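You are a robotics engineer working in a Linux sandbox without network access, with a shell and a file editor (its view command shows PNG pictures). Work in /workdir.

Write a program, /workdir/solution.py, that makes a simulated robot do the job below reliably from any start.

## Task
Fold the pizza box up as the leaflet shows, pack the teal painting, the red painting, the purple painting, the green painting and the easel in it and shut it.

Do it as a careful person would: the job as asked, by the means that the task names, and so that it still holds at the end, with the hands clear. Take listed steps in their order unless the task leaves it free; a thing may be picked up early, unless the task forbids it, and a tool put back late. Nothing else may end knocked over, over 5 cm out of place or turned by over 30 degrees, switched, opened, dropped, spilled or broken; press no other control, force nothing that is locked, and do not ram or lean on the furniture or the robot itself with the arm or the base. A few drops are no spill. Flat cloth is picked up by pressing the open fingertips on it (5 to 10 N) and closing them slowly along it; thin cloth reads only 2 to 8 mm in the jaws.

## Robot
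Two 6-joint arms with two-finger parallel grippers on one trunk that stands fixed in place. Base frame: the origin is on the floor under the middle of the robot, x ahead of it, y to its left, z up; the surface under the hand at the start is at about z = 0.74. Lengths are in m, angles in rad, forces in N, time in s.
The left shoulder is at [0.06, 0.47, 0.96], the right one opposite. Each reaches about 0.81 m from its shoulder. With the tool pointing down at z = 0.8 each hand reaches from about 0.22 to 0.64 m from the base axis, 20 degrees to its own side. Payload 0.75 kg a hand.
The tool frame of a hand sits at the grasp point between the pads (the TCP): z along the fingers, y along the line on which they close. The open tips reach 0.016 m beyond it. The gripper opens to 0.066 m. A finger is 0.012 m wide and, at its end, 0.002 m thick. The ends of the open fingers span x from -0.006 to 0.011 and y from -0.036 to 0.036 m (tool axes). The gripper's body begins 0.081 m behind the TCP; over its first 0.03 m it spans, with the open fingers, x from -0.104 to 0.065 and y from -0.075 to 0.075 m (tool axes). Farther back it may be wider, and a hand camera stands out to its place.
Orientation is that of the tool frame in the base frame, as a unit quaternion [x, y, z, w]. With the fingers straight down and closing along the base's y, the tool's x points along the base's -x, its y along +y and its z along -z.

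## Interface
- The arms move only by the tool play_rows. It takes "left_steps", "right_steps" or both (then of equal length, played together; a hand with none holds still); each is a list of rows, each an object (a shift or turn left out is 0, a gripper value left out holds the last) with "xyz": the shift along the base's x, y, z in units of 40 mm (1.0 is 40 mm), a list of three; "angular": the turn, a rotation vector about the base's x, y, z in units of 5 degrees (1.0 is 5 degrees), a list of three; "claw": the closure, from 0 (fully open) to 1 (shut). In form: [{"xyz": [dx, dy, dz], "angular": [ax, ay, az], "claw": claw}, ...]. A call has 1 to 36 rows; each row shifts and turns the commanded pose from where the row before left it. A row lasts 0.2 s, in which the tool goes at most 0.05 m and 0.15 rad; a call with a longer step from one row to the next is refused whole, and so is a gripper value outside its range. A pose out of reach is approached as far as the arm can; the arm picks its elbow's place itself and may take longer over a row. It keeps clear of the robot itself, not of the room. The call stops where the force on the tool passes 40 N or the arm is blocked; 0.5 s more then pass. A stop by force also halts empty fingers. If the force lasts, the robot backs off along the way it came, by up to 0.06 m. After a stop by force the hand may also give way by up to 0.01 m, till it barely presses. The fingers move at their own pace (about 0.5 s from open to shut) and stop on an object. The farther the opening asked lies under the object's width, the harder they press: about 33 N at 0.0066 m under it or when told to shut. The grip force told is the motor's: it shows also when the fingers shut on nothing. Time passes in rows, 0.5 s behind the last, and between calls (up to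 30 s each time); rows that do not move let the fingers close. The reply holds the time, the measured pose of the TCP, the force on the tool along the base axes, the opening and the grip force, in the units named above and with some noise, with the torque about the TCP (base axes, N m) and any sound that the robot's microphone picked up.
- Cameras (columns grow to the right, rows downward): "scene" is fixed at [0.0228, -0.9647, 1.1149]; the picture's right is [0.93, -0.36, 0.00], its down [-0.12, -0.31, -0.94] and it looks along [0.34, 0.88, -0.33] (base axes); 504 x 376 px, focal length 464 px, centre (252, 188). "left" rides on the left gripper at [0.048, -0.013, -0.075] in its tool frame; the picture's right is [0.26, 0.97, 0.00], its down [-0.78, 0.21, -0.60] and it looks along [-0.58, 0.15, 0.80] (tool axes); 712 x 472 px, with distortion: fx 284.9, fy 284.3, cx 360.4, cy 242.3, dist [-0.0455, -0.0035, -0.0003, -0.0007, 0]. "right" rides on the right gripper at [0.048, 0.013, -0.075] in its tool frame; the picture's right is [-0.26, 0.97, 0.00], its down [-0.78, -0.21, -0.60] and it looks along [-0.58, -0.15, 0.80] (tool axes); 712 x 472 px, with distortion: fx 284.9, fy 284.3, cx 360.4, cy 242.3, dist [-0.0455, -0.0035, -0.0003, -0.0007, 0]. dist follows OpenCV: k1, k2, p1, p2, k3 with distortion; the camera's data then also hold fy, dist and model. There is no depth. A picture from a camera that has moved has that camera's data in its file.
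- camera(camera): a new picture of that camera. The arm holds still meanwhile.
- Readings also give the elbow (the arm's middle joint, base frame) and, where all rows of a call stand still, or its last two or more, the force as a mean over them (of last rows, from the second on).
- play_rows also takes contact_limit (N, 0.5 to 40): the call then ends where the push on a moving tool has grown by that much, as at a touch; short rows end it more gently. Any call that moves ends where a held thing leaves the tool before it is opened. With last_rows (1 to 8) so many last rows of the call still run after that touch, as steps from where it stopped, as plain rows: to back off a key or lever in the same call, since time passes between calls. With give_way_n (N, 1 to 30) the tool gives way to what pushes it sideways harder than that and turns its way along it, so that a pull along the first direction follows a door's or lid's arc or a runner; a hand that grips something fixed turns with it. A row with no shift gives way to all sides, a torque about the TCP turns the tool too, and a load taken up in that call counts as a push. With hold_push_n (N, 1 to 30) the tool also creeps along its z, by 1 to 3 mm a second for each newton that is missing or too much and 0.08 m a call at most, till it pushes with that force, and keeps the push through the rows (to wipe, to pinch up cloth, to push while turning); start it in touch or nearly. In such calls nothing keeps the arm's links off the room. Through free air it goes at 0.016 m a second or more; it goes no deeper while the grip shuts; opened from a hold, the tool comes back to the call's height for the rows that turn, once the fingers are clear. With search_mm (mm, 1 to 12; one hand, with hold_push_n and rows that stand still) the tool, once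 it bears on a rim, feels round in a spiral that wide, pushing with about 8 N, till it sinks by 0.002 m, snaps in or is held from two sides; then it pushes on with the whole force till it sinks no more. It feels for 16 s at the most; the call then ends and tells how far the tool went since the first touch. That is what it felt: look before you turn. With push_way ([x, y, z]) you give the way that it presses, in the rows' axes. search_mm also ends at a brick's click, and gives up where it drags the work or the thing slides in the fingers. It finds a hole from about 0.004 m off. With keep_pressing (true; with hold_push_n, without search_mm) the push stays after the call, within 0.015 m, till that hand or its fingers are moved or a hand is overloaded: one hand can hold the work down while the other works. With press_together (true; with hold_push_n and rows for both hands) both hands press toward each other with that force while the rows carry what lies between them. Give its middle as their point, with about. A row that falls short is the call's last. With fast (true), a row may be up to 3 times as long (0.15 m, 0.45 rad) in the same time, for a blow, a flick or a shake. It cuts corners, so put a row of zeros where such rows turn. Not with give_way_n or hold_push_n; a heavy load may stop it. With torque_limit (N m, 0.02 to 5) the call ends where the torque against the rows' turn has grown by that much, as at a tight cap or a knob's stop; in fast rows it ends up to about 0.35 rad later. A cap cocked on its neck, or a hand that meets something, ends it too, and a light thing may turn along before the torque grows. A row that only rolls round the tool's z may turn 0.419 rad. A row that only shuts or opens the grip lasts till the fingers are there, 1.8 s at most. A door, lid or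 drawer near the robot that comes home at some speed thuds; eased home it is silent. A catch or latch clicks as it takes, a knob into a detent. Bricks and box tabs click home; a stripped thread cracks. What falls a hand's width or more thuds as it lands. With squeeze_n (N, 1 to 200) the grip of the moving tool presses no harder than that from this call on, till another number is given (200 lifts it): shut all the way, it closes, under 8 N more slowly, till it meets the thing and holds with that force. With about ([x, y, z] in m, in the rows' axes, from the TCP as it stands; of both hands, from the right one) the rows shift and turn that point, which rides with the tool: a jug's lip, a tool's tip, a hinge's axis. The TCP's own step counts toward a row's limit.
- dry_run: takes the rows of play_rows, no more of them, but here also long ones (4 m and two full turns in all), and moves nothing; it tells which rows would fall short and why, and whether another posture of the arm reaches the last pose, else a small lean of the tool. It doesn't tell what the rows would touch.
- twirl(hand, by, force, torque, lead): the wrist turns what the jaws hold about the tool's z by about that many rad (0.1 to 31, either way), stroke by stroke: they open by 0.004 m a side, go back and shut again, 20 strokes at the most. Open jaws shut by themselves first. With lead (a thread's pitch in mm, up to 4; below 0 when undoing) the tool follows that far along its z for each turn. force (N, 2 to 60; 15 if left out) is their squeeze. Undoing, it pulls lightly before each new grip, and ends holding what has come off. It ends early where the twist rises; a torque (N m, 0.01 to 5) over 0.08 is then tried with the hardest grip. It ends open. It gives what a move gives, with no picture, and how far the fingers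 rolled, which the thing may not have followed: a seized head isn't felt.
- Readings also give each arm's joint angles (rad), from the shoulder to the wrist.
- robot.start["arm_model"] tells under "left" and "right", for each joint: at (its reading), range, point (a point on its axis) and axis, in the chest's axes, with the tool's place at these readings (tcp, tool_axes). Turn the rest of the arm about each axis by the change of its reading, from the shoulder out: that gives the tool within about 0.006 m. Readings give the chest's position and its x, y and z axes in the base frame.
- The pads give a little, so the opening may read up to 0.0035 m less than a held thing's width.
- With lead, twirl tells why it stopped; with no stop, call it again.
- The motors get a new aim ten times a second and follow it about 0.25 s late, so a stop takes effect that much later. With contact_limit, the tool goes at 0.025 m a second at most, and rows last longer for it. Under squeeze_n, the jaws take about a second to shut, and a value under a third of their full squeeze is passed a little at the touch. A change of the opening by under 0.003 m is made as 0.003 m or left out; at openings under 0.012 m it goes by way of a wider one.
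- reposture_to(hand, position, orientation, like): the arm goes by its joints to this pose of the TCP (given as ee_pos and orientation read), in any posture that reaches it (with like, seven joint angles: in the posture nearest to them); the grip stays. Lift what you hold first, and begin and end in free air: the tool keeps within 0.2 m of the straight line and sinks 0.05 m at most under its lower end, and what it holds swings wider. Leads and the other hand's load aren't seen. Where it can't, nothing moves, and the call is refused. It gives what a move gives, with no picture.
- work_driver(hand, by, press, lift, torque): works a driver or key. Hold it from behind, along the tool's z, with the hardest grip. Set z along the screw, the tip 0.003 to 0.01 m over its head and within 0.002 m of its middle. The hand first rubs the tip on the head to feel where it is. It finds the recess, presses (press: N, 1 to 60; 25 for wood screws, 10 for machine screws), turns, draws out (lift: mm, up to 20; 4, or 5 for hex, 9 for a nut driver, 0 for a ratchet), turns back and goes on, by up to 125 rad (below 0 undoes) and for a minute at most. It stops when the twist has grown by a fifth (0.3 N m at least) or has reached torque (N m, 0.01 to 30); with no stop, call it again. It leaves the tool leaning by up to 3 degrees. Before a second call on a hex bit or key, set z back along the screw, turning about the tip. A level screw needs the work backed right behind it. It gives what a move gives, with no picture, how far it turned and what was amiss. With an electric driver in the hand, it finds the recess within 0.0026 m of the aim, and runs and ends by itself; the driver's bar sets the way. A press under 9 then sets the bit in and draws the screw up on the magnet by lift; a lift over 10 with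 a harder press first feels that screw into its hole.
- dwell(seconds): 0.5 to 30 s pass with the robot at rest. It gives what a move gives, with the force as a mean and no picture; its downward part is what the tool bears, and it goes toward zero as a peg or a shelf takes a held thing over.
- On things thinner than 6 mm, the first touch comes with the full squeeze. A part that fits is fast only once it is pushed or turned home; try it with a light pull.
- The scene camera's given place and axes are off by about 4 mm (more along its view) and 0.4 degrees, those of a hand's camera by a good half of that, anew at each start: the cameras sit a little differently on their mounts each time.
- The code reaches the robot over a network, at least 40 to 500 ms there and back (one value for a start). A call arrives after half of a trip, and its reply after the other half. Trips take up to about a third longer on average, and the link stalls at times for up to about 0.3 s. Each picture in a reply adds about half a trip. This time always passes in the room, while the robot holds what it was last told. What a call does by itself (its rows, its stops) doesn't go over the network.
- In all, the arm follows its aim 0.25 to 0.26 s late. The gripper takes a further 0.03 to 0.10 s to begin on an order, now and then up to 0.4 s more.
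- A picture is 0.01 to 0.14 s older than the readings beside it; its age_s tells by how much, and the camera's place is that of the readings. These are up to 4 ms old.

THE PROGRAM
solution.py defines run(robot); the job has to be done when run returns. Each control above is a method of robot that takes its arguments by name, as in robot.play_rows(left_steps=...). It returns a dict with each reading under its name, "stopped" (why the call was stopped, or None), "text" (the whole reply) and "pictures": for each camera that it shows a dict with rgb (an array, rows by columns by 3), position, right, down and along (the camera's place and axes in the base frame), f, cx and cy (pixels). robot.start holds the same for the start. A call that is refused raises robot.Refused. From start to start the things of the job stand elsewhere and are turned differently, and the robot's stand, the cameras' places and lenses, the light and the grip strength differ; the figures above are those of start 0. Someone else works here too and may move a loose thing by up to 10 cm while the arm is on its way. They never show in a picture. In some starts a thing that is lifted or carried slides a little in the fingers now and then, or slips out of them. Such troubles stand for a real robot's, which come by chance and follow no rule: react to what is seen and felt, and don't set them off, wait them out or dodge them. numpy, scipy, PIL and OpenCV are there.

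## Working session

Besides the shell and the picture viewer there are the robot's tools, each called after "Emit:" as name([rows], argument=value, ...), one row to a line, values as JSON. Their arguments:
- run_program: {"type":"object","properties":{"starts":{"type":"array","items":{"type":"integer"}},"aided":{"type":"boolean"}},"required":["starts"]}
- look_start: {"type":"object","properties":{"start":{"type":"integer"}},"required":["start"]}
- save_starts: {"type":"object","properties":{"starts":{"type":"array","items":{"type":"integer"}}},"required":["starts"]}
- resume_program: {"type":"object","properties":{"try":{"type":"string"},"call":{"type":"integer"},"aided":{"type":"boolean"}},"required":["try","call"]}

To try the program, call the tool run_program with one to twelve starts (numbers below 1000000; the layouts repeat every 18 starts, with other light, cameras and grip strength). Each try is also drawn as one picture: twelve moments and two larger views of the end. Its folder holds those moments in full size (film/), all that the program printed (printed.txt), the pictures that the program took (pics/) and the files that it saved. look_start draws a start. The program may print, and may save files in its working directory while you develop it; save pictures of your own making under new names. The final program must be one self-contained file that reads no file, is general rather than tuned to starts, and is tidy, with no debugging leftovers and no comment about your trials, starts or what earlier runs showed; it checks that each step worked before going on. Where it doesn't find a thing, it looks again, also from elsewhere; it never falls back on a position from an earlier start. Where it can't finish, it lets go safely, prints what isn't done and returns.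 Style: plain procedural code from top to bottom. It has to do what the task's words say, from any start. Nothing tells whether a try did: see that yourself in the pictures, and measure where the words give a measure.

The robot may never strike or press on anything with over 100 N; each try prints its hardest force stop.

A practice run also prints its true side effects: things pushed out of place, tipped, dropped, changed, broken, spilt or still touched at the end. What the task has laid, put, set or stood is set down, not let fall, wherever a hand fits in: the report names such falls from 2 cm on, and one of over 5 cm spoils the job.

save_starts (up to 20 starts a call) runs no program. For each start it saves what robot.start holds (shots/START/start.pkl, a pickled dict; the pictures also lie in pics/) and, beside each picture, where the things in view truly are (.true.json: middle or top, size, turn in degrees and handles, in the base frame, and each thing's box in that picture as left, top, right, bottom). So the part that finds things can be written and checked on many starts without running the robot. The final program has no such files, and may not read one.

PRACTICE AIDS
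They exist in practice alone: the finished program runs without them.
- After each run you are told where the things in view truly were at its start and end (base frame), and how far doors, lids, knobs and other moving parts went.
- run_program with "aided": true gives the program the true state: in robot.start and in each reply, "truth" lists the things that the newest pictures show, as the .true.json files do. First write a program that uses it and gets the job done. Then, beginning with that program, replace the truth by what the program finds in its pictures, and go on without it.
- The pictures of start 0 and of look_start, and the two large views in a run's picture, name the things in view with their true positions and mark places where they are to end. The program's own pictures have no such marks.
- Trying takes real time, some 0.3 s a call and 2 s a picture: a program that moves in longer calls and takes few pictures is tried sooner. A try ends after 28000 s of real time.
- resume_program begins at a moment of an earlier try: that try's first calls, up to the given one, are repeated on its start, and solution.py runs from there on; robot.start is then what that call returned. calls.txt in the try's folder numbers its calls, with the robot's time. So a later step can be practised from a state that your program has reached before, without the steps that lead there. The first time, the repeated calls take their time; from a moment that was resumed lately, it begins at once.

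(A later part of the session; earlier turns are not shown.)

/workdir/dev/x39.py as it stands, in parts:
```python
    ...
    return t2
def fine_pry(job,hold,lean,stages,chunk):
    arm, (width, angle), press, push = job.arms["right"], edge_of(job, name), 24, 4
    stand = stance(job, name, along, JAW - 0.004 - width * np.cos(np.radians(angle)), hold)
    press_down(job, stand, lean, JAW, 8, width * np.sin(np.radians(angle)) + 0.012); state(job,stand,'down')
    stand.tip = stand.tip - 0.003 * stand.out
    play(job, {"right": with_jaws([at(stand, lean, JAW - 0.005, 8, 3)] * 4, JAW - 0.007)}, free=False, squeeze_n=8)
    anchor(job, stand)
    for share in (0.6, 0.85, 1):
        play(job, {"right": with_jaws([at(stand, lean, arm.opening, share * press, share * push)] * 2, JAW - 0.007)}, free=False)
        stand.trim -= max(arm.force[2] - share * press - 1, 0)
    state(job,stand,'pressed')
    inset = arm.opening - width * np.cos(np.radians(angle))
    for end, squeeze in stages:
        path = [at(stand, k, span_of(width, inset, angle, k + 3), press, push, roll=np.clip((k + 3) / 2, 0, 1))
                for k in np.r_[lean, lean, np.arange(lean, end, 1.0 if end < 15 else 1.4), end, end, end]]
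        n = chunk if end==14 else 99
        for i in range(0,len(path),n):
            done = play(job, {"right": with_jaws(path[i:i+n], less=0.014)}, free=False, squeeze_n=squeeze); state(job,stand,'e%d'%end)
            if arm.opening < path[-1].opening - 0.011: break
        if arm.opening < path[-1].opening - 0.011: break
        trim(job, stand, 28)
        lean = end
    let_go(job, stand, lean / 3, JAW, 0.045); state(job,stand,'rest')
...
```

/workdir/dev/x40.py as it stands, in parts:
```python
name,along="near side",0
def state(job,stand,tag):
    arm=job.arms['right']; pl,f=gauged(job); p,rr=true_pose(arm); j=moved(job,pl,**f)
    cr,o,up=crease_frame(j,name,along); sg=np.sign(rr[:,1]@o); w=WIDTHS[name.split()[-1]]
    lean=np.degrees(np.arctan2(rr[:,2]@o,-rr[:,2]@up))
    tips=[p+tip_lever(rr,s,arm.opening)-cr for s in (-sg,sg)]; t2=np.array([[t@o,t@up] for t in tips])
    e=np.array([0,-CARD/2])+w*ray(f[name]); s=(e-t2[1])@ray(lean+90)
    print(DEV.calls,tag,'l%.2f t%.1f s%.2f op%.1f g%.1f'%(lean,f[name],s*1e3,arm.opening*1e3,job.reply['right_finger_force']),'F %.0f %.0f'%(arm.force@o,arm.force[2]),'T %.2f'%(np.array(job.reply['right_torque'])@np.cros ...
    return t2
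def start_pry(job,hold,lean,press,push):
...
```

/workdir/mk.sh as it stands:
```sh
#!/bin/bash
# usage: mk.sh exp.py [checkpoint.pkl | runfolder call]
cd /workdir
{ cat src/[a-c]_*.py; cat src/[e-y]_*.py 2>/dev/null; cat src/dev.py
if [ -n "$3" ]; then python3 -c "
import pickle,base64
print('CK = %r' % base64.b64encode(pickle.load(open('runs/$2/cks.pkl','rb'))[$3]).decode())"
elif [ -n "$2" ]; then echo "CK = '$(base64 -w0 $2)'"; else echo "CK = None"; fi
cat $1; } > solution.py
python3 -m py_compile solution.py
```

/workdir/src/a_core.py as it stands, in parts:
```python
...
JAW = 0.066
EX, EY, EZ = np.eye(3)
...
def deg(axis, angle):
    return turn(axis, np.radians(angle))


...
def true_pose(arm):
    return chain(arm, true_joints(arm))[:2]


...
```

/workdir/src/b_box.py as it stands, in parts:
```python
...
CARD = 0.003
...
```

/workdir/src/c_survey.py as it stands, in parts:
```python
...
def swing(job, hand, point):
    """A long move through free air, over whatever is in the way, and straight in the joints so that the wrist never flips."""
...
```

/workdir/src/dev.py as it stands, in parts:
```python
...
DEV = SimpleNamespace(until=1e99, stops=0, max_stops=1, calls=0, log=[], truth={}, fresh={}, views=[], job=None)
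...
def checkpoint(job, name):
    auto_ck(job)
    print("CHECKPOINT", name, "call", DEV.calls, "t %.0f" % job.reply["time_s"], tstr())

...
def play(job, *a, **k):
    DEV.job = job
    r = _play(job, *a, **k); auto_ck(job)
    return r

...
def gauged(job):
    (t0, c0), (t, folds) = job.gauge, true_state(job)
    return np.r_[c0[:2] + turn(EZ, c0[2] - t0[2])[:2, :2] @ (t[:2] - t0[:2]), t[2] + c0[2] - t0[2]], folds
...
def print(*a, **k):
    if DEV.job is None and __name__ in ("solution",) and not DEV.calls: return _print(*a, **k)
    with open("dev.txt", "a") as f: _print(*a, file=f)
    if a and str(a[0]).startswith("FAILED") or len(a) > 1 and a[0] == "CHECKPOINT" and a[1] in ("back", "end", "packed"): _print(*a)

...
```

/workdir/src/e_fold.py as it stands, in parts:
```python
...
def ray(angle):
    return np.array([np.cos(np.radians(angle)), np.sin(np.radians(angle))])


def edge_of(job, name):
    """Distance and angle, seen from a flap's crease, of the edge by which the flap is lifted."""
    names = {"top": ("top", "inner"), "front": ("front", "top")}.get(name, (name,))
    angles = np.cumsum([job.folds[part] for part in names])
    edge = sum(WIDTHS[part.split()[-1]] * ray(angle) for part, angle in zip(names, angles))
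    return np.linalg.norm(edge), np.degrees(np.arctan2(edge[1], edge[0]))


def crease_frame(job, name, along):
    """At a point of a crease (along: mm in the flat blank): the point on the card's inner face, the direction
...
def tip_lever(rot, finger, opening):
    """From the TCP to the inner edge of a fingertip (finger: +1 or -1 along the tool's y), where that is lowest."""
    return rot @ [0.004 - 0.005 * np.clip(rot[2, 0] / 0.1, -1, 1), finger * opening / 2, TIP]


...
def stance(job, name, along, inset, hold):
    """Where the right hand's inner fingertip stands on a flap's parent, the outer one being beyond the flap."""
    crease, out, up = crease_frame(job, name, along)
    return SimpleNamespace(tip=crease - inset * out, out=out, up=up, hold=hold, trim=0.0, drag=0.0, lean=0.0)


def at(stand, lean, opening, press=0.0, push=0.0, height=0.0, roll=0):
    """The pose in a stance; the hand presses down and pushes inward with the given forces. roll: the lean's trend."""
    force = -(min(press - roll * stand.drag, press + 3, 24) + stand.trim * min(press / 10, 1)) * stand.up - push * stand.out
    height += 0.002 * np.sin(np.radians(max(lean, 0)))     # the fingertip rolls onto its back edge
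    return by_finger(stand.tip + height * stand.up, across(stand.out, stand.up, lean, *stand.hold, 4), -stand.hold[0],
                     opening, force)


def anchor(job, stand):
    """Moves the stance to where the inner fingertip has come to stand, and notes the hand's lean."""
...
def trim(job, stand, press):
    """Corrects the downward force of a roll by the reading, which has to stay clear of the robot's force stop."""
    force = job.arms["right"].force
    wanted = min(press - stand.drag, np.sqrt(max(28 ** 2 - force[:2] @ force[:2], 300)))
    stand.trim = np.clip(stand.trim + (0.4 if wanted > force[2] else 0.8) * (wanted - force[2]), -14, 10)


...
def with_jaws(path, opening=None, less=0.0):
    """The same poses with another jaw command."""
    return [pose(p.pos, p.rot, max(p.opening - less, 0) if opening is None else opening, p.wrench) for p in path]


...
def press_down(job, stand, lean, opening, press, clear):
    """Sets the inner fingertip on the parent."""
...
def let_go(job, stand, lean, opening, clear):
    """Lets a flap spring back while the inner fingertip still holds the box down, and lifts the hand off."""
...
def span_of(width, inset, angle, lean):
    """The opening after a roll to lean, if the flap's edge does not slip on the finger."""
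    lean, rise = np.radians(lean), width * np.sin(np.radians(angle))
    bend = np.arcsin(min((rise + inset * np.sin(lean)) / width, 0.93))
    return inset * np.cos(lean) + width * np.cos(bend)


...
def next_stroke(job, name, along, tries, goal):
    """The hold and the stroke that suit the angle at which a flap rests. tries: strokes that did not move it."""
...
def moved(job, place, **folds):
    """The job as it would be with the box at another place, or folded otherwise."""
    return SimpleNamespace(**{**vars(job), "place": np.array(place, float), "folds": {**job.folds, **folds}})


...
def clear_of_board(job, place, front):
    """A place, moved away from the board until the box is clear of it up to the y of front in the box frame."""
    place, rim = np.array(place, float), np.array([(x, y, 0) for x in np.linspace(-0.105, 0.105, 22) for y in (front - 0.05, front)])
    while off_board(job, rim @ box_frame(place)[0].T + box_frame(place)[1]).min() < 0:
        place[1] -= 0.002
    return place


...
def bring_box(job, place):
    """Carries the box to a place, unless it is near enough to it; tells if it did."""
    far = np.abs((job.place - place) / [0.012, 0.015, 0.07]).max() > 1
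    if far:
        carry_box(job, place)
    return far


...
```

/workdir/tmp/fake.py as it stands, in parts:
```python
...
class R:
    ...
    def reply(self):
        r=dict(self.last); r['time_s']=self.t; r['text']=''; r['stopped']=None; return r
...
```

Emit:
resume_program(try="095_start30", call=122, aided=true)

```text
start 30: the program ran to its end; ended at 364 s after 19 calls; force stops 0; side effects: none; picture: runs/100_start30/film.png
truly, at the start (base frame, m): pizza box middle [0.324, -0.139, 0.741], turned -152.0 degrees; teal painting middle [0.312, 0.22, 0.757], turned -14.0 degrees; pizza box inside top [0.325, -0.14, 0.743], turned -152.0 degrees; red painting middle [0.4, 0.198, 0.757], turned -13.0 degrees; purple painting middle [0.336, 0.312, 0.757], turned -15.0 degrees; green painting middle [0.423, 0.291, 0.757], turned -12.0 degrees; easel middle [0.402, 0.394, 0.758], turned -14.0 degrees; mini painting board middle [0.379, 0.302, 0.744], turned -14.0 degrees; pizza box left front ear middle [0.374, 0.022, 0.741], turned to -0.0 degrees (shut 90.0, open 0.0); pizza box front wall middle [0.269, -0.037, 0.741], turned to -0.0 degrees (shut 90.0, open 0.0); pizza box left side middle [0.43, -0.082, 0.741], turned to 0.0 degrees (shut 90.0, open 0.0); pizza box wall top middle [0.256, -0.013, 0.741], turned to -0.0 degrees (shut 90.0, open 0.0); pizza box inner wall middle [0.243, 0.011, 0.741], turned to 0.0 degrees (shut 90.0, open 0.0); pizza box left back ear middle [0.485, -0.183, 0.741], turned to 0.0 degrees (shut 90.0, open 0.0); pizza box back wall middle [0.379, -0.241, 0.741], turned to -0.0 degrees (shut 90.0, open 0.0); pizza box right front ear middle [0.162, -0.093, 0.741], turned to -0.0 degrees (shut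 90.0, open 0.0)
truly, at the end (base frame, m): pizza box middle [0.399, -0.244, 0.742], turned 178.0 degrees; teal painting middle [0.312, 0.22, 0.757], turned -14.0 degrees; pizza box inside top [0.399, -0.246, 0.743], turned 178.0 degrees; red painting middle [0.4, 0.198, 0.757], turned -13.0 degrees; purple painting middle [0.336, 0.312, 0.757], turned -15.0 degrees; green painting middle [0.423, 0.291, 0.757], turned -12.0 degrees; easel middle [0.402, 0.394, 0.758], turned -14.0 degrees; pizza box right side middle [0.278, -0.241, 0.742], turned to 0.8 degrees (shut 90.0, open 0.0); pizza box right back ear middle [0.275, -0.356, 0.742], turned to 0.2 degrees (shut 90.0, open 0.0); pizza box right front ear middle [0.282, -0.123, 0.742], turned to 0.1 degrees (shut 90.0, open 0.0); pizza box back wall middle [0.395, -0.36, 0.742], turned to -0.0 degrees (shut 90.0, open 0.0); pizza box front wall middle [0.402, -0.129, 0.742], turned to 0.0 degrees (shut 90.0, open 0.0); pizza box wall top middle [0.403, -0.101, 0.742], turned to -0.0 degrees (shut 90.0, open 0.0); pizza box inner wall middle [0.404, -0.074, 0.742], turned to -0.0 degrees (shut 90.0, open 0.0); pizza box left side middle [0.498, -0.247, 0.766], turned to 84.0 degrees (shut 90.0, open 0.0); pizza box right lid wing middle [0.281, -0.47, 0.742], turned to 0.0 degrees (shut 90.0, open 0.0)
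truly, parts that move: pizza box left front ear turns from 90 (shut) to 0 (open) degrees: -0 at the start, -0 to -0 on the way, -0 at the end; pizza box front wall turns from 90 (shut) to 0 (open) degrees: -0 at the start, -0 to -0 on the way, 0 at the end; pizza box left side turns from 90 (shut) to 0 (open) degrees: 0 at the start, 0 to 84.1 on the way, 84 at the end; pizza box wall top turns from 90 (shut) to 0 (open) degrees: -0 at the start, -0 to -0 on the way, -0 at the end; pizza box inner wall turns from 90 (shut) to 0 (open) degrees: 0 at the start, 0 to 0 on the way, -0 at the end; pizza box left back ear turns from 90 (shut) to 0 (open) degrees: 0 at the start, 0 to 0 on the way, 0 at the end; pizza box back wall turns from 90 (shut) to 0 (open) degrees: -0 at the start, -0 to -0 on the way, -0 at the end; pizza box right front ear turns from 90 (shut) to 0 (open) degrees: -0 at the start, -0 to 0.1 on the way, 0.1 at the end
```

```bash
cd /workdir && cat runs/100*/dev.txt
```

```text
127 down l-2.80 t0.0 s1.98 op65.8 g0.1 F -1 6 T 0.20 in -13.7 -0.45 out 52.0 -3.66
131 pressed l-2.71 t0.0 s2.56 op58.8 g0.1 F -1 26 T 0.82 in -10.8 -1.27 out 47.9 -4.05
132 e0.5 q8 l0.45 t3.8 s2.36 op57.7 g7.8 F 4 21 T -0.83 in -10.8 -1.13 out 46.9 -0.68
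133 e4.0 q11 l3.58 t7.6 s2.38 op57.5 g10.1 F 6 25 T -0.95 in -10.8 -1.17 out 46.6 2.42
134 e4.1 q13 l3.90 t8.0 s2.40 op57.2 g12.7 F 4 28 T -0.96 in -10.6 -1.18 out 46.5 2.72
135 e4.2 q15 l3.91 t8.0 s2.40 op57.2 g12.9 F 4 25 T -0.99 in -10.6 -1.18 out 46.5 2.72
136 e7.0 q15 l6.45 t11.0 s2.06 op57.2 g12.4 F 6 28 T -1.03 in -10.7 -0.93 out 46.2 5.50
137 e9.0 q15 l8.26 t13.2 s1.88 op56.9 g11.9 F 6 27 T -1.03 in -10.7 -0.76 out 45.6 7.41
138 e11.0 q15 l10.30 t15.3 s1.73 op56.7 g11.8 F 7 28 T -0.98 in -10.7 -0.94 out 45.0 9.20
139 e13.0 q15 l11.85 t0.8 s-11.93 op44.2 g0.1 F 2 22 T -0.40 in -10.2 -0.89 out 33.1 8.19
141 rest l3.67 t0.8 s-49.88 op65.8 g0.2 F 1 -6 T -0.11 in -10.7 45.37 out 55.0 49.59
```

```bash
cd /workdir && sed -i 's/for end,squeeze,push in .*/for end,squeeze,push in ((0.5,8.5,4),(5,17,4),(9,19,4),(13,21,4),(17,21,4),(17.1,25,4),(17.2,29,4),(17.3,33,4),(17.4,40,4)):/' dev/x40.py && ./mk.sh dev/x40.py 095_start30 122
```

```text
(no output)
```

Emit:
resume_program(try="095_start30", call=122, aided=true)

```text
start 30: the program ran to its end; ended at 362 s after 16 calls; force stops 0; side effects: none; picture: runs/101_start30/film.png
truly, at the start (base frame, m): pizza box middle [0.324, -0.139, 0.741], turned -152.0 degrees; teal painting middle [0.312, 0.22, 0.757], turned -14.0 degrees; pizza box inside top [0.325, -0.14, 0.743], turned -152.0 degrees; red painting middle [0.4, 0.198, 0.757], turned -13.0 degrees; purple painting middle [0.336, 0.312, 0.757], turned -15.0 degrees; green painting middle [0.423, 0.291, 0.757], turned -12.0 degrees; easel middle [0.402, 0.394, 0.758], turned -14.0 degrees; mini painting board middle [0.379, 0.302, 0.744], turned -14.0 degrees; pizza box left front ear middle [0.374, 0.022, 0.741], turned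 to -0.0 degrees (shut 90.0, open 0.0); pizza box front wall middle [0.269, -0.037, 0.741], turned to -0.0 degrees (shut 90.0, open 0.0); pizza box left side middle [0.43, -0.082, 0.741], turned to 0.0 degrees (shut 90.0, open 0.0); pizza box wall top middle [0.256, -0.013, 0.741], turned to -0.0 degrees (shut 90.0, open 0.0); pizza box inner wall middle [0.243, 0.011, 0.741], turned to 0.0 degrees (shut 90.0, open 0.0); pizza box left back ear middle [0.485, -0.183, 0.741], turned to 0.0 degrees (shut 90.0, open 0.0); pizza box back wall middle [0.379, -0.241, 0.741], turned to -0.0 degrees (shut 90.0, open 0.0); pizza box right front ear middle [0.162, -0.093, 0.741], turned to -0.0 degrees (shut 90.0, open 0.0)
truly, at the end (base frame, m): pizza box middle [0.4, -0.245, 0.742], turned 178.0 degrees; teal painting middle [0.312, 0.22, 0.757], turned -14.0 degrees; pizza box inside top [0.4, -0.246, 0.743], turned 178.0 degrees; red painting middle [0.4, 0.198, 0.757], turned -13.0 degrees; purple painting middle [0.336, 0.312, 0.757], turned -15.0 degrees; green painting middle [0.423, 0.291, 0.757], turned -12.0 degrees; easel middle [0.402, 0.394, 0.758], turned -14.0 degrees; pizza box right side middle [0.279, -0.241, 0.742], turned to 0.0 degrees (shut 90.0, open 0.0); pizza box right back ear middle [0.276, -0.356, 0.742], turned to 0.2 degrees (shut 90.0, open 0.0); pizza box right front ear middle [0.283, -0.123, 0.742], turned to 0.1 degrees (shut 90.0, open 0.0); pizza box back wall middle [0.396, -0.36, 0.742], turned to 0.0 degrees (shut 90.0, open 0.0); pizza box front wall middle [0.404, -0.129, 0.742], turned to 0.0 degrees (shut 90.0, open 0.0); pizza box wall top middle [0.405, -0.101, 0.742], turned to -0.0 degrees (shut 90.0, open 0.0); pizza box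 inner wall middle [0.405, -0.075, 0.742], turned to -0.0 degrees (shut 90.0, open 0.0); pizza box left side middle [0.499, -0.248, 0.766], turned to 83.9 degrees (shut 90.0, open 0.0); pizza box right lid wing middle [0.282, -0.47, 0.742], turned to 0.0 degrees (shut 90.0, open 0.0)
truly, parts that move: pizza box left front ear turns from 90 (shut) to 0 (open) degrees: -0 at the start, -0 to -0 on the way, -0 at the end; pizza box front wall turns from 90 (shut) to 0 (open) degrees: -0 at the start, -0 to -0 on the way, 0 at the end; pizza box left side turns from 90 (shut) to 0 (open) degrees: 0 at the start, 0 to 84.1 on the way, 83.9 at the end; pizza box wall top turns from 90 (shut) to 0 (open) degrees: -0 at the start, -0 to -0 on the way, -0 at the end; pizza box inner wall turns from 90 (shut) to 0 (open) degrees: 0 at the start, 0 to 0 on the way, -0 at the end; pizza box left back ear turns from 90 (shut) to 0 (open) degrees: 0 at the start, 0 to 0 on the way, 0 at the end; pizza box back wall turns from 90 (shut) to 0 (open) degrees: -0 at the start, -0 to -0 on the way, 0 at the end; pizza box right front ear turns from 90 (shut) to 0 (open) degrees: -0 at the start, -0 to 0.1 on the way, 0.1 at the end
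```

```bash
cd /workdir && cat runs/101*/dev.txt
```

```text
128 down l-2.72 t0.0 s2.02 op65.8 g0.0 F -1 5 T 0.14 in -13.8 -0.58 out 51.9 -3.70
132 pressed l-2.64 t0.0 s2.47 op58.8 g0.1 F 1 23 T 0.34 in -10.3 -1.28 out 48.5 -3.99
133 e0.5 q8 l0.19 t3.3 s2.39 op57.2 g7.9 F 3 21 T -0.82 in -10.3 -1.31 out 46.9 -1.12
134 e5.0 q17 l4.56 t8.6 s2.01 op56.7 g16.2 F 4 23 T -0.91 in -10.0 -0.91 out 46.5 3.60
135 e9.0 q19 l8.41 t13.2 s1.91 op56.4 g20.2 F 6 29 T -0.98 in -10.2 -0.87 out 45.6 7.38
136 e13.0 q21 l12.33 t0.0 s-11.66 op43.4 g0.0 F 5 26 T -0.61 in -3.7 -0.90 out 38.7 8.37
138 rest l3.03 t0.0 s-48.87 op64.7 g0.2 F 0 -6 T -0.08 in -5.8 44.58 out 58.8 48.00
```

```bash
cd /workdir && sed -i 's/for end,squeeze,push in .*/for end,squeeze,push in ((0.5,8.5,4),(6,11,4),(6.1,9,4),(6.2,7,4),(6.3,5.5,4),(6.4,4,4),(6.5,3,4),(6.6,2,4),(6.7,1,4)):/' dev/x40.py && ./mk.sh dev/x40.py 095_start30 122; grep -h "slip" runs/09[45]_*/dev.txt | cut -c1-170 | head -50
```

```text
484 slip 31 [-78 -224 4.1][-114 -224 24.1] op41 gf0 F[-10 -1 11] 384 -185 y2 t0 | s90,90 fe90,90 be82,83 F89,94,86 w98,13,0
56 slip 22 [126 -1 19.5][88 -1 4.9] op41 gf0 F[3 5 23] 424 -177 y-23 t0 | s4,0
174 slip 14 [-87 1 4.7][-131 1 14.7] op45 gf0 F[-1 -3 20] 403 -246 y-2 t0 | s83,0 fe-7,0 be-7,0
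190 slip 14 [-88 -1 4.6][-131 -1 14.4] op45 gf0 F[0 1 19] 402 -246 y-2 t0 | s83,0 fe-7,0 be-7,0
207 slip 14 [-86 -3 4.6][-130 -3 14.9] op45 gf0 F[-3 -3 18] 405 -245 y-2 t0 | s83,1 fe-7,0 be-7,0
484 slip 14 [119 -224 14.8][76 -224 5.2] op44 gf0 F[3 1 26] 381 -181 y-3 t0 | be83,82 w3,0,0
558 slip 0 [-88 -221 9.9][-134 -218 7.6] op46 gf0 F[-6 -2 1] 399 -172 y7 t0 | be83,82 w90,0,0
579 slip 31 [-74 -225 5.8][-109 -226 25.3] op40 gf0 F[-9 -0 9] 403 -171 y7 t0 | be83,82 w90,14,0
656 slip 0 [2 -353 5.0][2 -306 5.0] op47 gf5 F[5 -5 22] 393 -182 y4 t0 | be83,82 w90,96,4
672 slip 0 [1 -353 4.9][1 -307 4.8] op46 gf5 F[5 -6 23] 394 -184 y5 t0 | be83,82 w90,96,5
405 slip 14 [117 -224 13.2][73 -224 3.3] op46 gf0 F[5 3 25] 375 -182 y-3 t0 | be84,82
425 slip 22 [117 -224 18.3][78 -224 3.6] op42 gf0 F[3 2 19] 373 -181 y-4 t0 | be84,82 w9,0,0
471 slip 14 [-77 -225 2.5][-120 -226 12.6] op44 gf0 F[-5 -1 18] 389 -179 y5 t0 | be82,83 w95,0,0
489 slip 14 [-75 -225 2.2][-119 -225 12.4] op45 gf0 F[-5 -0 25] 388 -178 y5 t0 | be82,83 w95,0,0
477 slip 14 [-74 -225 3.1][-116 -224 12.6] op44 gf0 F[-3 -2 20] 387 -180 y4 t0 | s90,90 fe90,90 be81,83 F89,94,85 w96,3,0
135 slip 14 [-88 -1 2.4][-131 -2 12.1] op44 gf0 F[-5 -2 22] 399 -245 y-2 t0 | s84,0 fe-9,0 be-9,0
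153 slip 22 [-86 -2 2.4][-126 -3 16.9] op42 gf0 F[-4 -2 22] 399 -245 y-2 t0 | s84,4 fe-9,0 be-9,0
490 slip 14 [116 -224 10.9][73 -225 1.9] op43 gf0 F[7 3 24] 376 -178 y-3 t0 | be83,82
585 slip 14 [-77 -224 2.7][-118 -223 12.1] op42 gf0 F[-5 1 17] 386 -176 y4 t0 | be83,82 w100,0,0
599 slip 14 [-76 -224 2.5][-117 -224 12.0] op42 gf0 F[-5 0 14] 385 -176 y4 t0 | be83,82 w100,0,0
616 slip 14 [-75 -223 2.5][-117 -223 12.0] op42 gf0 F[-5 -1 17] 383 -176 y4 t0 | be83,82 w100,0,0
631 slip 14 [-75 -224 2.3][-117 -224 11.7] op43 gf0 F[-5 -1 21] 382 -176 y3 t0 | be83,82 w100,0,0
648 slip 14 [-77 -224 2.4][-118 -224 11.9] op42 gf0 F[-6 -1 20] 381 -177 y3 t0 | be83,82 w100,0,0
663 slip 14 [-80 -223 2.5][-122 -223 12.3] op43 gf0 F[-7 -2 20] 380 -177 y3 t0 | be83,82 w100,0,0
57 slip 14 [131 -3 14.0][89 -3 4.0] op44 gf0 F[2 4 25] 394 -223 y-34 t0 | s2,0
373 slip 14 [116 -224 13.8][72 -224 4.1] op45 gf0 F[3 2 26] 366 -181 y-3 t0 | be82,83
410 slip 31 [104 -225 20.0][70 -225 1.2] op39 gf0 F[1 -2 21] 372 -181 y-4 t0 | be82,82 w20,0,0
491 slip 31 [-81 -224 2.3][-116 -224 21.9] op40 gf0 F[-9 -0 14] 387 -178 y3 t0 | be82,82 w96,14,0
56 slip 31 [-91 1 3.6][-127 1 23.9] op41 gf0 F[-12 -2 17] 441 -276 y15 t0 | s0,9
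60 slip 22 [127 -1 20.0][86 -1 3.9] op44 gf0 F[-1 2 24] 334 -338 y-9 t0 | s8,-0
95 slip 32 [130 -2 25.2][96 -1 4.4] op40 gf6 F[8 0 13] 306 -339 y-7 t0 | s56,-0
538 slip 14 [-78 -224 3.7][-119 -224 13.0] op42 gf0 F[-6 -0 19] 381 -184 y5 t0 | be83,83 w96,2,0
574 slip 2 [-86 -224 3.8][-131 -222 4.3] op45 gf0 F[-7 -1 2] 394 -179 y7 t0 | be83,83 w96,20,0
142 slip 31 [-86 0 3.2][-134 0 26.5] op54 gf0 F[3 3 0] 391 -255 y-3 t0 | s85,12 fe-9,0 be-9,0
485 slip 2 [-84 -225 3.7][-129 -224 4.8] op45 gf0 F[-6 -1 3] 377 -185 y4 t0 | be83,83 w97,20,0
```

Emit:
resume_program(try="095_start30", call=122, aided=true)

```text
start 30: the program ran to its end; ended at 365 s after 18 calls; force stops 0; side effects: none; picture: runs/102_start30/film.png
truly, at the start (base frame, m): pizza box middle [0.324, -0.139, 0.741], turned -152.0 degrees; teal painting middle [0.312, 0.22, 0.757], turned -14.0 degrees; pizza box inside top [0.325, -0.14, 0.743], turned -152.0 degrees; red painting middle [0.4, 0.198, 0.757], turned -13.0 degrees; purple painting middle [0.336, 0.312, 0.757], turned -15.0 degrees; green painting middle [0.423, 0.291, 0.757], turned -12.0 degrees; easel middle [0.402, 0.394, 0.758], turned -14.0 degrees; mini painting board middle [0.379, 0.302, 0.744], turned -14.0 degrees; pizza box left front ear middle [0.374, 0.022, 0.741], turned to -0.0 degrees (shut 90.0, open 0.0); pizza box front wall middle [0.269, -0.037, 0.741], turned to -0.0 degrees (shut 90.0, open 0.0); pizza box left side middle [0.43, -0.082, 0.741], turned to 0.0 degrees (shut 90.0, open 0.0); pizza box wall top middle [0.256, -0.013, 0.741], turned to -0.0 degrees (shut 90.0, open 0.0); pizza box inner wall middle [0.243, 0.011, 0.741], turned to 0.0 degrees (shut 90.0, open 0.0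); pizza box left back ear middle [0.485, -0.183, 0.741], turned to 0.0 degrees (shut 90.0, open 0.0); pizza box back wall middle [0.379, -0.241, 0.741], turned to -0.0 degrees (shut 90.0, open 0.0); pizza box right front ear middle [0.162, -0.093, 0.741], turned to -0.0 degrees (shut 90.0, open 0.0)
truly, at the end (base frame, m): pizza box middle [0.398, -0.245, 0.742], turned 178.0 degrees; teal painting middle [0.312, 0.22, 0.757], turned -14.0 degrees; pizza box inside top [0.398, -0.247, 0.743], turned 178.0 degrees; red painting middle [0.4, 0.198, 0.757], turned -13.0 degrees; purple painting middle [0.336, 0.312, 0.757], turned -15.0 degrees; green painting middle [0.423, 0.291, 0.757], turned -12.0 degrees; easel middle [0.402, 0.394, 0.758], turned -14.0 degrees; pizza box right side middle [0.277, -0.241, 0.742], turned to 0.0 degrees (shut 90.0, open 0.0); pizza box right back ear middle [0.274, -0.356, 0.742], turned to 0.2 degrees (shut 90.0, open 0.0); pizza box right front ear middle [0.281, -0.124, 0.742], turned to 0.1 degrees (shut 90.0, open 0.0); pizza box back wall middle [0.394, -0.361, 0.742], turned to 0.0 degrees (shut 90.0, open 0.0); pizza box front wall middle [0.402, -0.129, 0.742], turned to 0.0 degrees (shut 90.0, open 0.0); pizza box wall top middle [0.402, -0.102, 0.742], turned to -0.0 degrees (shut 90.0, open 0.0); pizza box inner wall middle [0.403, -0.075, 0.742], turned to -0.0 degrees (shut 90.0, open 0.0); pizza box left side middle [0.497, -0.248, 0.766], turned to 84.0 degrees (shut 90.0, open 0.0); pizza box right lid wing middle [0.28, -0.471, 0.742], turned to 0.0 degrees (shut 90.0, open 0.0)
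truly, parts that move: pizza box left front ear turns from 90 (shut) to 0 (open) degrees: -0 at the start, -0 to -0 on the way, -0 at the end; pizza box front wall turns from 90 (shut) to 0 (open) degrees: -0 at the start, -0 to -0 on the way, 0 at the end; pizza box left side turns from 90 (shut) to 0 (open) degrees: 0 at the start, 0 to 84.1 on the way, 84 at the end; pizza box wall top turns from 90 (shut) to 0 (open) degrees: -0 at the start, -0 to -0 on the way, -0 at the end; pizza box inner wall turns from 90 (shut) to 0 (open) degrees: 0 at the start, 0 to 0 on the way, -0 at the end; pizza box left back ear turns from 90 (shut) to 0 (open) degrees: 0 at the start, 0 to 0 on the way, 0 at the end; pizza box back wall turns from 90 (shut) to 0 (open) degrees: -0 at the start, -0 to -0 on the way, 0 at the end; pizza box right front ear turns from 90 (shut) to 0 (open) degrees: -0 at the start, -0 to 0.1 on the way, 0.1 at the end
```

```bash
cd /workdir && cat runs/102*/dev.txt
```

```text
126 down l-2.71 t0.0 s1.52 op66.0 g0.1 F 0 1 T -0.10 in -13.7 -0.09 out 52.3 -3.21
130 pressed l-2.55 t0.0 s2.26 op58.8 g0.0 F -1 22 T 0.27 in -10.9 -1.14 out 47.9 -3.75
131 e0.5 q8 l0.44 t3.7 s2.37 op58.0 g8.3 F 2 19 T -0.72 in -11.3 -1.21 out 46.7 -0.77
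132 e6.0 q11 l5.63 t10.1 s2.02 op57.7 g9.4 F 6 24 T -0.94 in -11.1 -0.84 out 46.4 4.81
133 e6.1 q9 l5.62 t10.1 s2.01 op57.7 g9.9 F 3 28 T -0.86 in -11.2 -0.84 out 46.3 4.81
134 e6.2 q7 l5.79 t10.2 s1.89 op57.7 g6.2 F 4 30 T -1.13 in -11.2 -0.80 out 46.2 5.01
135 e6.3 q6 l5.96 t10.3 s1.87 op57.7 g6.4 F 6 25 T -0.96 in -11.2 -0.87 out 46.2 5.12
136 e6.4 q4 l6.12 t10.3 s1.67 op57.7 g3.7 F 4 26 T -0.94 in -11.1 -0.84 out 46.3 5.31
137 e6.5 q3 l6.37 t10.2 s1.32 op57.7 g4.2 F 6 26 T -0.99 in -11.1 -0.82 out 46.2 5.57
138 e6.6 q2 l6.12 t0.0 s-6.82 op45.5 g0.9 F 1 22 T -0.67 in -11.1 -0.99 out 34.2 3.86
140 rest l2.62 t0.0 s-48.80 op66.0 g0.1 F 1 -7 T -0.11 in -11.4 44.63 out 54.6 47.64
```

```bash
cd /workdir && python3 - <<'EOT'
s=open('dev/x39.py').read()
head=s[:s.index('def fine_pry')]
open('dev/x41.py','w').write(head+'''YAW=[0]
_across=across
def across(out, up, lean, sign, pitch=0.0, skew=0.0):
    rot = deg(up, -skew * sign * np.sign(pitch)+YAW[0]) @ np.column_stack([np.cross(sign * out, -up), sign * out, -up])
    return deg(np.cross(out, up), lean) @ rot @ deg(EY, pitch)
def trial(job,tag,hold,squeeze=5,push=4,press=24,lean=-3,yaw=0,top=10.5):
    YAW[0]=yaw
    job.place=gauged(job)[0]
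    arm, (width, angle) = job.arms["right"], edge_of(job, name)
    swing(job, "right", at(stance(job, name, along, 0.012, hold), 0, JAW, height=0.07))
    stand = stance(job, name, along, JAW - 0.004 - width * np.cos(np.radians(angle)) - 0.0002*abs(yaw), hold)
    press_down(job, stand, lean, JAW, 8, 0.012)
    stand.tip = stand.tip - 0.003 * stand.out
    play(job, {"right": with_jaws([at(stand, lean, JAW - 0.005, 8, 3)] * 4, JAW - 0.007)}, free=False, squeeze_n=8)
    anchor(job, stand)
    for share in (0.6, 0.85, 1):
        play(job, {"right": with_jaws([at(stand, lean, arm.opening, share * press, share * push)] * 2, JAW - 0.007)}, free=False)
        stand.trim -= max(arm.force[2] - share * press - 1, 0)
    inset=arm.opening-width; out=[]
    def pt(k): return at(stand, k, span_of(width, inset, angle, k + 3), press, push, roll=np.clip((k + 3) / 2, 0, 1))
    for ks in [[lean]*3+list(np.arange(lean,1))]+[[k-1,k] for k in np.arange(2,top+1,2)]:
        play(job, {"right": with_jaws([pt(k) for k in ks], less=0.014)}, free=False, squeeze_n=squeeze)
        pl,f=gauged(job); p,rr=true_pose(arm); cr,o,up=crease_frame(moved(job,pl,**f),name,along); sg=np.sign(rr[:,1]@o)
        l=np.degrees(np.arctan2(rr[:,2]@o,-rr[:,2]@up)); t2=np.array([[t@o,t@up] for t in [p+tip_lever(rr,s,arm.opening)-cr for s in (-sg,sg)]])
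        s=(np.array([0,-CARD/2])+width*ray(f[name])-t2[1])@ray(l+90)+t2[0,1]
        out.append('%.1f/%.2f/g%.0f/H%.0f'%(f[name],s*1e3,job.reply['right_finger_force'],arm.force@o))
        if arm.opening < pt(ks[-1]).opening - 0.008 or f[name]>12.6: break
        trim(job,stand,28)
    print(tag,'in %.0f'%(t2[0,0]*1e3),' '.join(out))
    let_go(job, stand, 2, JAW, 0.045)
def experiment(job):
    DEV.max_stops=8
    hold, room, stroke = next_stroke(job, name, along, 0, 0); sg=hold[0]
    trial(job,'base',hold)
    trial(job,'push0',hold,push=0)
    trial(job,'push9',hold,push=9,squeeze=3)
    trial(job,'yaw+6',hold,yaw=6)
    trial(job,'yaw-6',hold,yaw=-6)
    trial(job,'pitch+12',(sg,12))
    trial(job,'pitch-12',(sg,-12))
    trial(job,'lean-4.5',hold,lean=-4.5,press=21)
    trial(job,'other',(-sg,0))
''')
EOT
./mk.sh dev/x41.py 095_start30 122
```

```text
(no output)
```

Emit:
resume_program(try="095_start30", call=122, aided=true)

```text
start 30: the program ran to its end; ended at 595 s after 132 calls; force stops 0; side effects: none; picture: runs/103_start30/film.png
truly, at the start (base frame, m): pizza box middle [0.324, -0.139, 0.741], turned -152.0 degrees; teal painting middle [0.312, 0.22, 0.757], turned -14.0 degrees; pizza box inside top [0.325, -0.14, 0.743], turned -152.0 degrees; red painting middle [0.4, 0.198, 0.757], turned -13.0 degrees; purple painting middle [0.336, 0.312, 0.757], turned -15.0 degrees; green painting middle [0.423, 0.291, 0.757], turned -12.0 degrees; easel middle [0.402, 0.394, 0.758], turned -14.0 degrees; mini painting board middle [0.379, 0.302, 0.744], turned -14.0 degrees; pizza box left front ear middle [0.374, 0.022, 0.741], turned to -0.0 degrees (shut 90.0, open 0.0); pizza box front wall middle [0.269, -0.037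, 0.741], turned to -0.0 degrees (shut 90.0, open 0.0); pizza box left side middle [0.43, -0.082, 0.741], turned to 0.0 degrees (shut 90.0, open 0.0); pizza box wall top middle [0.256, -0.013, 0.741], turned to -0.0 degrees (shut 90.0, open 0.0); pizza box inner wall middle [0.243, 0.011, 0.741], turned to 0.0 degrees (shut 90.0, open 0.0); pizza box left back ear middle [0.485, -0.183, 0.741], turned to 0.0 degrees (shut 90.0, open 0.0); pizza box back wall middle [0.379, -0.241, 0.741], turned to -0.0 degrees (shut 90.0, open 0.0); pizza box right front ear middle [0.162, -0.093, 0.741], turned to -0.0 degrees (shut 90.0, open 0.0)
truly, at the end (base frame, m): pizza box middle [0.392, -0.249, 0.742], turned 178.0 degrees; teal painting middle [0.312, 0.22, 0.757], turned -14.0 degrees; pizza box inside top [0.392, -0.251, 0.743], turned 178.0 degrees; red painting middle [0.4, 0.198, 0.757], turned -13.0 degrees; purple painting middle [0.336, 0.312, 0.757], turned -15.0 degrees; green painting middle [0.423, 0.291, 0.757], turned -12.0 degrees; easel middle [0.402, 0.394, 0.758], turned -14.0 degrees; pizza box right side middle [0.271, -0.246, 0.742], turned to 0.1 degrees (shut 90.0, open 0.0); pizza box right back ear middle [0.268, -0.361, 0.742], turned to 0.2 degrees (shut 90.0, open 0.0); pizza box right front ear middle [0.274, -0.128, 0.742], turned to 0.0 degrees (shut 90.0, open 0.0); pizza box back wall middle [0.388, -0.365, 0.741], turned to -0.0 degrees (shut 90.0, open 0.0); pizza box front wall middle [0.395, -0.133, 0.742], turned to 0.0 degrees (shut 90.0, open 0.0); pizza box wall top middle [0.395, -0.106, 0.742], turned to -0.0 degrees (shut 90.0, open 0.0); pizza box inner wall middle [0.396, -0.079, 0.742], turned to -0.0 degrees (shut 90.0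, open 0.0); pizza box left side middle [0.491, -0.252, 0.766], turned to 83.8 degrees (shut 90.0, open 0.0); pizza box right lid wing middle [0.275, -0.475, 0.742], turned to 0.0 degrees (shut 90.0, open 0.0)
truly, parts that move: pizza box left front ear turns from 90 (shut) to 0 (open) degrees: -0 at the start, -8.7 to -0 on the way, -8.7 at the end; pizza box front wall turns from 90 (shut) to 0 (open) degrees: -0 at the start, -0 to -0 on the way, 0 at the end; pizza box left side turns from 90 (shut) to 0 (open) degrees: 0 at the start, 0 to 84.1 on the way, 83.8 at the end; pizza box wall top turns from 90 (shut) to 0 (open) degrees: -0 at the start, -0 to -0 on the way, -0 at the end; pizza box inner wall turns from 90 (shut) to 0 (open) degrees: 0 at the start, 0 to 0 on the way, -0 at the end; pizza box left back ear turns from 90 (shut) to 0 (open) degrees: 0 at the start, 0 to 0 on the way, 0 at the end; pizza box back wall turns from 90 (shut) to 0 (open) degrees: -0 at the start, -0 to -0 on the way, -0 at the end; pizza box right front ear turns from 90 (shut) to 0 (open) degrees: -0 at the start, -0 to 0.1 on the way, 0 at the end
```

```bash
cd /workdir && cat runs/103*/dev.txt
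```

```text
base in -7 2.9/1.22/g5/H4 4.9/1.23/g5/H4 7.4/1.21/g5/H5 8.9/0.50/g5/H6 0.0/-8.55/g0/H2
push0 in -9 0.2/-1.12/g4/H-1 0.1/-3.34/g3/H-2
push9 in -5 2.7/1.06/g2/H7 4.6/1.03/g3/H11 6.7/0.94/g2/H11 8.0/0.63/g2/H10 0.1/-7.82/g0/H6
yaw+6 in -7 2.1/0.50/g3/H2 1.2/-1.93/g3/H0
yaw-6 in -7 3.2/1.63/g4/H5 5.2/1.49/g4/H4 5.9/0.09/g3/H4 0.6/-5.76/g0/H3
pitch+12 in -9 2.8/1.27/g5/H3 5.1/1.14/g6/H5 7.3/1.08/g5/H6 9.1/0.80/g4/H8 0.0/-8.67/g0/H3
pitch-12 in -10 1.8/0.35/g4/H2 3.4/-0.39/g4/H3 1.1/-4.18/g2/H-3
lean-4.5 in 6 -0.0/-2.05/g0/H9
other in -9 2.6/0.77/g6/H2 4.5/0.80/g6/H3 6.9/0.68/g5/H4 8.2/-0.09/g5/H3 0.1/-8.57/g1/H0
```

```bash
cd /workdir && sed -i 's/for end,squeeze,push in .*/for end,squeeze,push in ((0.5,10,5),(5,16,7),(9,16,7),(11,16,7),(13,16,7),(15,16,7),(18,16,7),(22,15,6),(26,14,5),(31,12,4)):/' dev/x40.py && ./mk.sh dev/x40.py 095_start30 122
```

```text
(no output)
```

Emit:
resume_program(try="095_start30", call=122, aided=true)

```text
start 30: the program ran to its end; ended at 371 s after 20 calls; force stops 0; side effects: none; picture: runs/104_start30/film.png
truly, at the start (base frame, m): pizza box middle [0.324, -0.139, 0.741], turned -152.0 degrees; teal painting middle [0.312, 0.22, 0.757], turned -14.0 degrees; pizza box inside top [0.325, -0.14, 0.743], turned -152.0 degrees; red painting middle [0.4, 0.198, 0.757], turned -13.0 degrees; purple painting middle [0.336, 0.312, 0.757], turned -15.0 degrees; green painting middle [0.423, 0.291, 0.757], turned -12.0 degrees; easel middle [0.402, 0.394, 0.758], turned -14.0 degrees; mini painting board middle [0.379, 0.302, 0.744], turned -14.0 degrees; pizza box left front ear middle [0.374, 0.022, 0.741], turned to -0.0 degrees (shut 90.0, open 0.0); pizza box front wall middle [0.269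, -0.037, 0.741], turned to -0.0 degrees (shut 90.0, open 0.0); pizza box left side middle [0.43, -0.082, 0.741], turned to 0.0 degrees (shut 90.0, open 0.0); pizza box wall top middle [0.256, -0.013, 0.741], turned to -0.0 degrees (shut 90.0, open 0.0); pizza box inner wall middle [0.243, 0.011, 0.741], turned to 0.0 degrees (shut 90.0, open 0.0); pizza box left back ear middle [0.485, -0.183, 0.741], turned to 0.0 degrees (shut 90.0, open 0.0); pizza box back wall middle [0.379, -0.241, 0.741], turned to -0.0 degrees (shut 90.0, open 0.0); pizza box right front ear middle [0.162, -0.093, 0.741], turned to -0.0 degrees (shut 90.0, open 0.0)
truly, at the end (base frame, m): pizza box middle [0.404, -0.244, 0.742], turned 178.0 degrees; teal painting middle [0.312, 0.22, 0.757], turned -14.0 degrees; pizza box inside top [0.404, -0.246, 0.743], turned 178.0 degrees; red painting middle [0.4, 0.198, 0.757], turned -13.0 degrees; purple painting middle [0.336, 0.312, 0.757], turned -15.0 degrees; green painting middle [0.423, 0.291, 0.757], turned -12.0 degrees; easel middle [0.402, 0.394, 0.758], turned -14.0 degrees; pizza box right side middle [0.284, -0.24, 0.747], turned to 13.2 degrees (shut 90.0, open 0.0); pizza box right back ear middle [0.281, -0.355, 0.747], turned to 0.2 degrees (shut 90.0, open 0.0); pizza box right front ear middle [0.288, -0.123, 0.747], turned to 0.0 degrees (shut 90.0, open 0.0); pizza box back wall middle [0.4, -0.36, 0.742], turned to -0.0 degrees (shut 90.0, open 0.0); pizza box front wall middle [0.408, -0.129, 0.742], turned to 0.0 degrees (shut 90.0, open 0.0); pizza box wall top middle [0.409, -0.101, 0.742], turned to -0.0 degrees (shut 90.0, open 0.0); pizza box inner wall middle [0.41, -0.074, 0.742], turned to -0.0 degrees (shut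 90.0, open 0.0); pizza box left side middle [0.503, -0.248, 0.766], turned to 83.9 degrees (shut 90.0, open 0.0); pizza box right lid wing middle [0.286, -0.47, 0.742], turned to 0.0 degrees (shut 90.0, open 0.0)
truly, parts that move: pizza box left front ear turns from 90 (shut) to 0 (open) degrees: -0 at the start, -0 to -0 on the way, -0 at the end; pizza box front wall turns from 90 (shut) to 0 (open) degrees: -0 at the start, -0 to -0 on the way, 0 at the end; pizza box left side turns from 90 (shut) to 0 (open) degrees: 0 at the start, 0 to 84.1 on the way, 83.9 at the end; pizza box wall top turns from 90 (shut) to 0 (open) degrees: -0 at the start, -0 to -0 on the way, -0 at the end; pizza box inner wall turns from 90 (shut) to 0 (open) degrees: 0 at the start, 0 to 0 on the way, -0 at the end; pizza box left back ear turns from 90 (shut) to 0 (open) degrees: 0 at the start, 0 to 0 on the way, 0 at the end; pizza box back wall turns from 90 (shut) to 0 (open) degrees: -0 at the start, -0 to -0 on the way, -0 at the end; pizza box right front ear turns from 90 (shut) to 0 (open) degrees: -0 at the start, -0 to 0.1 on the way, 0 at the end
```

```bash
cd /workdir && cat runs/104*/dev.txt
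```

```text
126 down l-2.72 t0.0 s2.00 op66.0 g0.1 F 0 3 T 0.04 in -13.5 -0.57 out 52.5 -3.71
130 pressed l-2.80 t0.0 s2.52 op58.5 g0.0 F -1 22 T 0.39 in -11.1 -1.13 out 47.4 -3.99
131 e0.5 q10 l0.28 t3.5 s2.21 op57.7 g9.6 F 6 21 T -0.78 in -10.8 -1.06 out 46.9 -0.78
132 e5.0 q16 l4.23 t8.3 s2.05 op57.5 g16.2 F 7 23 T -0.87 in -10.7 -0.91 out 46.7 3.33
133 e9.0 q16 l8.33 t13.3 s2.00 op57.2 g15.5 F 10 28 T -1.00 in -10.9 -0.90 out 45.7 7.39
134 e11.0 q16 l10.22 t15.6 s1.80 op56.9 g14.8 F 10 25 T -0.91 in -11.0 -0.73 out 45.0 9.37
135 e13.0 q16 l11.93 t17.7 s1.86 op56.7 g14.5 F 11 26 T -0.89 in -11.0 -0.78 out 44.4 10.94
136 e15.0 q16 l13.81 t19.8 s1.70 op56.7 g14.1 F 13 26 T -0.83 in -11.4 -0.87 out 43.7 12.66
137 e18.0 q16 l16.60 t23.1 s1.59 op56.4 g13.4 F 12 25 T -0.77 in -11.2 -0.79 out 42.9 15.32
138 e22.0 q15 l20.61 t27.9 s1.35 op55.9 g13.3 F 12 24 T -0.65 in -11.2 -0.64 out 41.1 19.04
139 e26.0 q14 l24.48 t32.5 s1.44 op55.4 g11.8 F 12 27 T -0.65 in -11.0 -0.71 out 39.4 22.25
140 e31.0 q12 l30.21 t13.2 s-14.51 op40.3 g0.0 F 12 16 T -0.21 in 0.6 -0.66 out 35.5 19.62
142 rest l8.43 t13.2 s-43.41 op65.5 g0.1 F -0 -6 T -0.13 in -4.8 45.72 out 60.0 55.33
```

```bash
cd /workdir && python3 - <<'EOT'
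s=open('dev/x40.py').read()
head=s[:s.index('def experiment')].replace('name,along="near side",0','name,along="near wing",-225')
open('dev/x42.py','w').write(head+'''def trial(job,stages,press=24):
    arm=job.arms['right']; lean=-3
    job.place,f=gauged(job); job.folds[name]=max(f[name],0); width,angle=edge_of(job,name)
    hold, room, stroke = next_stroke(job, name, along, 0, 0); print(hold,room)
    swing(job, "right", at(stance(job, name, along, 0.012, hold), 0, JAW, height=0.09))
    stand,inset=start_pry(job,hold,lean,press,stages[0][2]); ok=True
    for end,squeeze,push in stages:
        path = [at(stand, k, span_of(width, inset, angle, k + 3), press, push, roll=np.clip((k + 3) / 2, 0, 1))
                for k in np.r_[lean, lean, np.arange(lean, end, 1.0 if end < 15 else 1.4), end, end, end]]
        done=play(job, {"right": with_jaws(path, less=0.014)}, free=False, squeeze_n=squeeze); state(job,stand,'e%.1f q%.0f'%(end,squeeze))
        if not done or arm.opening < path[-1].opening - 0.011: ok=False; break
        trim(job, stand, 28)
        lean = end
    let_go(job, stand, lean / 3, JAW, 0.045); state(job,stand,'rest')
    return gauged(job)[1][name]>3
def experiment(job):
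    DEV.max_stops=8
    bring_box(job, clear_of_board(job, (0.385, -0.18, np.radians(4)), 0.2)); checkpoint(job,'placed')
    for q,h in ((14,4),(17,7),(20,9),(23,11)):
        if trial(job,[(0.5,0.7*q,4),(4,q,h),(6,q,h),(8,q,h),(10,q,h),(14,q,h),(22,0.88*q,0.8*h),(31,0.65*q,0.6*h)]): break
''')
EOT
./mk.sh dev/x42.py 095_start30 122
```

```text
(no output)
```

Emit:
resume_program(try="095_start30", call=122, aided=true)

```text
start 30: the program ran to its end; ended at 435 s after 41 calls; force stops 0; side effects: none; picture: runs/105_start30/film.png
truly, at the start (base frame, m): pizza box middle [0.324, -0.139, 0.741], turned -152.0 degrees; teal painting middle [0.312, 0.22, 0.757], turned -14.0 degrees; pizza box inside top [0.325, -0.14, 0.743], turned -152.0 degrees; red painting middle [0.4, 0.198, 0.757], turned -13.0 degrees; purple painting middle [0.336, 0.312, 0.757], turned -15.0 degrees; green painting middle [0.423, 0.291, 0.757], turned -12.0 degrees; easel middle [0.402, 0.394, 0.758], turned -14.0 degrees; mini painting board middle [0.379, 0.302, 0.744], turned -14.0 degrees; pizza box left front ear middle [0.374, 0.022, 0.741], turned to -0.0 degrees (shut 90.0, open 0.0); pizza box front wall middle [0.269, -0.037, 0.741], turned to -0.0 degrees (shut 90.0, open 0.0); pizza box left side middle [0.43, -0.082, 0.741], turned to 0.0 degrees (shut 90.0, open 0.0); pizza box wall top middle [0.256, -0.013, 0.741], turned to -0.0 degrees (shut 90.0, open 0.0); pizza box inner wall middle [0.243, 0.011, 0.741], turned to 0.0 degrees (shut 90.0, open 0.0); pizza box left back ear middle [0.485, -0.183, 0.741], turned to 0.0 degrees (shut 90.0, open 0.0); pizza box back wall middle [0.379, -0.241, 0.741], turned to -0.0 degrees (shut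 90.0, open 0.0); pizza box right front ear middle [0.162, -0.093, 0.741], turned to -0.0 degrees (shut 90.0, open 0.0)
truly, at the end (base frame, m): pizza box middle [0.388, -0.181, 0.742], turned -176.0 degrees; teal painting middle [0.312, 0.22, 0.757], turned -14.0 degrees; pizza box inside top [0.388, -0.182, 0.743], turned -176.0 degrees; red painting middle [0.4, 0.198, 0.757], turned -13.0 degrees; purple painting middle [0.336, 0.312, 0.757], turned -15.0 degrees; green painting middle [0.423, 0.291, 0.757], turned -12.0 degrees; easel middle [0.402, 0.394, 0.758], turned -14.0 degrees; pizza box right lid wing middle [0.294, -0.417, 0.748], turned to 19.4 degrees (shut 90.0, open 0.0); pizza box lid middle [0.403, -0.406, 0.741], turned to 0.0 degrees (shut 90.0, open 0.0); pizza box right back ear middle [0.276, -0.304, 0.742], turned to 0.2 degrees (shut 90.0, open 0.0); pizza box back wall middle [0.396, -0.296, 0.742], turned to -0.1 degrees (shut 90.0, open 0.0); pizza box lid flap middle [0.41, -0.512, 0.742], turned to 0.1 degrees (shut 90.0, open 0.0); pizza box left lid wing middle [0.514, -0.402, 0.742], turned to 0.0 degrees (shut 90.0, open 0.0); pizza box right side middle [0.268, -0.189, 0.742], turned to 0.0 degrees (shut 90.0, open 0.0); pizza box left back ear middle [0.499, -0.288, 0.765], turned to -8.7 degrees (shut 90.0, open 0.0); pizza box left side middle [0.487, -0.174, 0.766], turned to 84.0 degrees (shut 90.0, open 0.0)
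truly, parts that move: pizza box left front ear turns from 90 (shut) to 0 (open) degrees: -0 at the start, -8.7 to -0 on the way, -8.7 at the end; pizza box front wall turns from 90 (shut) to 0 (open) degrees: -0 at the start, -0 to 0.1 on the way, 0.1 at the end; pizza box left side turns from 90 (shut) to 0 (open) degrees: 0 at the start, 0 to 84.4 on the way, 84 at the end; pizza box wall top turns from 90 (shut) to 0 (open) degrees: -0 at the start, -0 to -0 on the way, -0 at the end; pizza box inner wall turns from 90 (shut) to 0 (open) degrees: 0 at the start, 0 to 0 on the way, -0 at the end; pizza box left back ear turns from 90 (shut) to 0 (open) degrees: 0 at the start, -8.7 to 0 on the way, -8.7 at the end; pizza box back wall turns from 90 (shut) to 0 (open) degrees: -0 at the start, -0.3 to -0 on the way, -0.1 at the end; pizza box right front ear turns from 90 (shut) to 0 (open) degrees: -0 at the start, -0 to 0.1 on the way, 0.1 at the end
```

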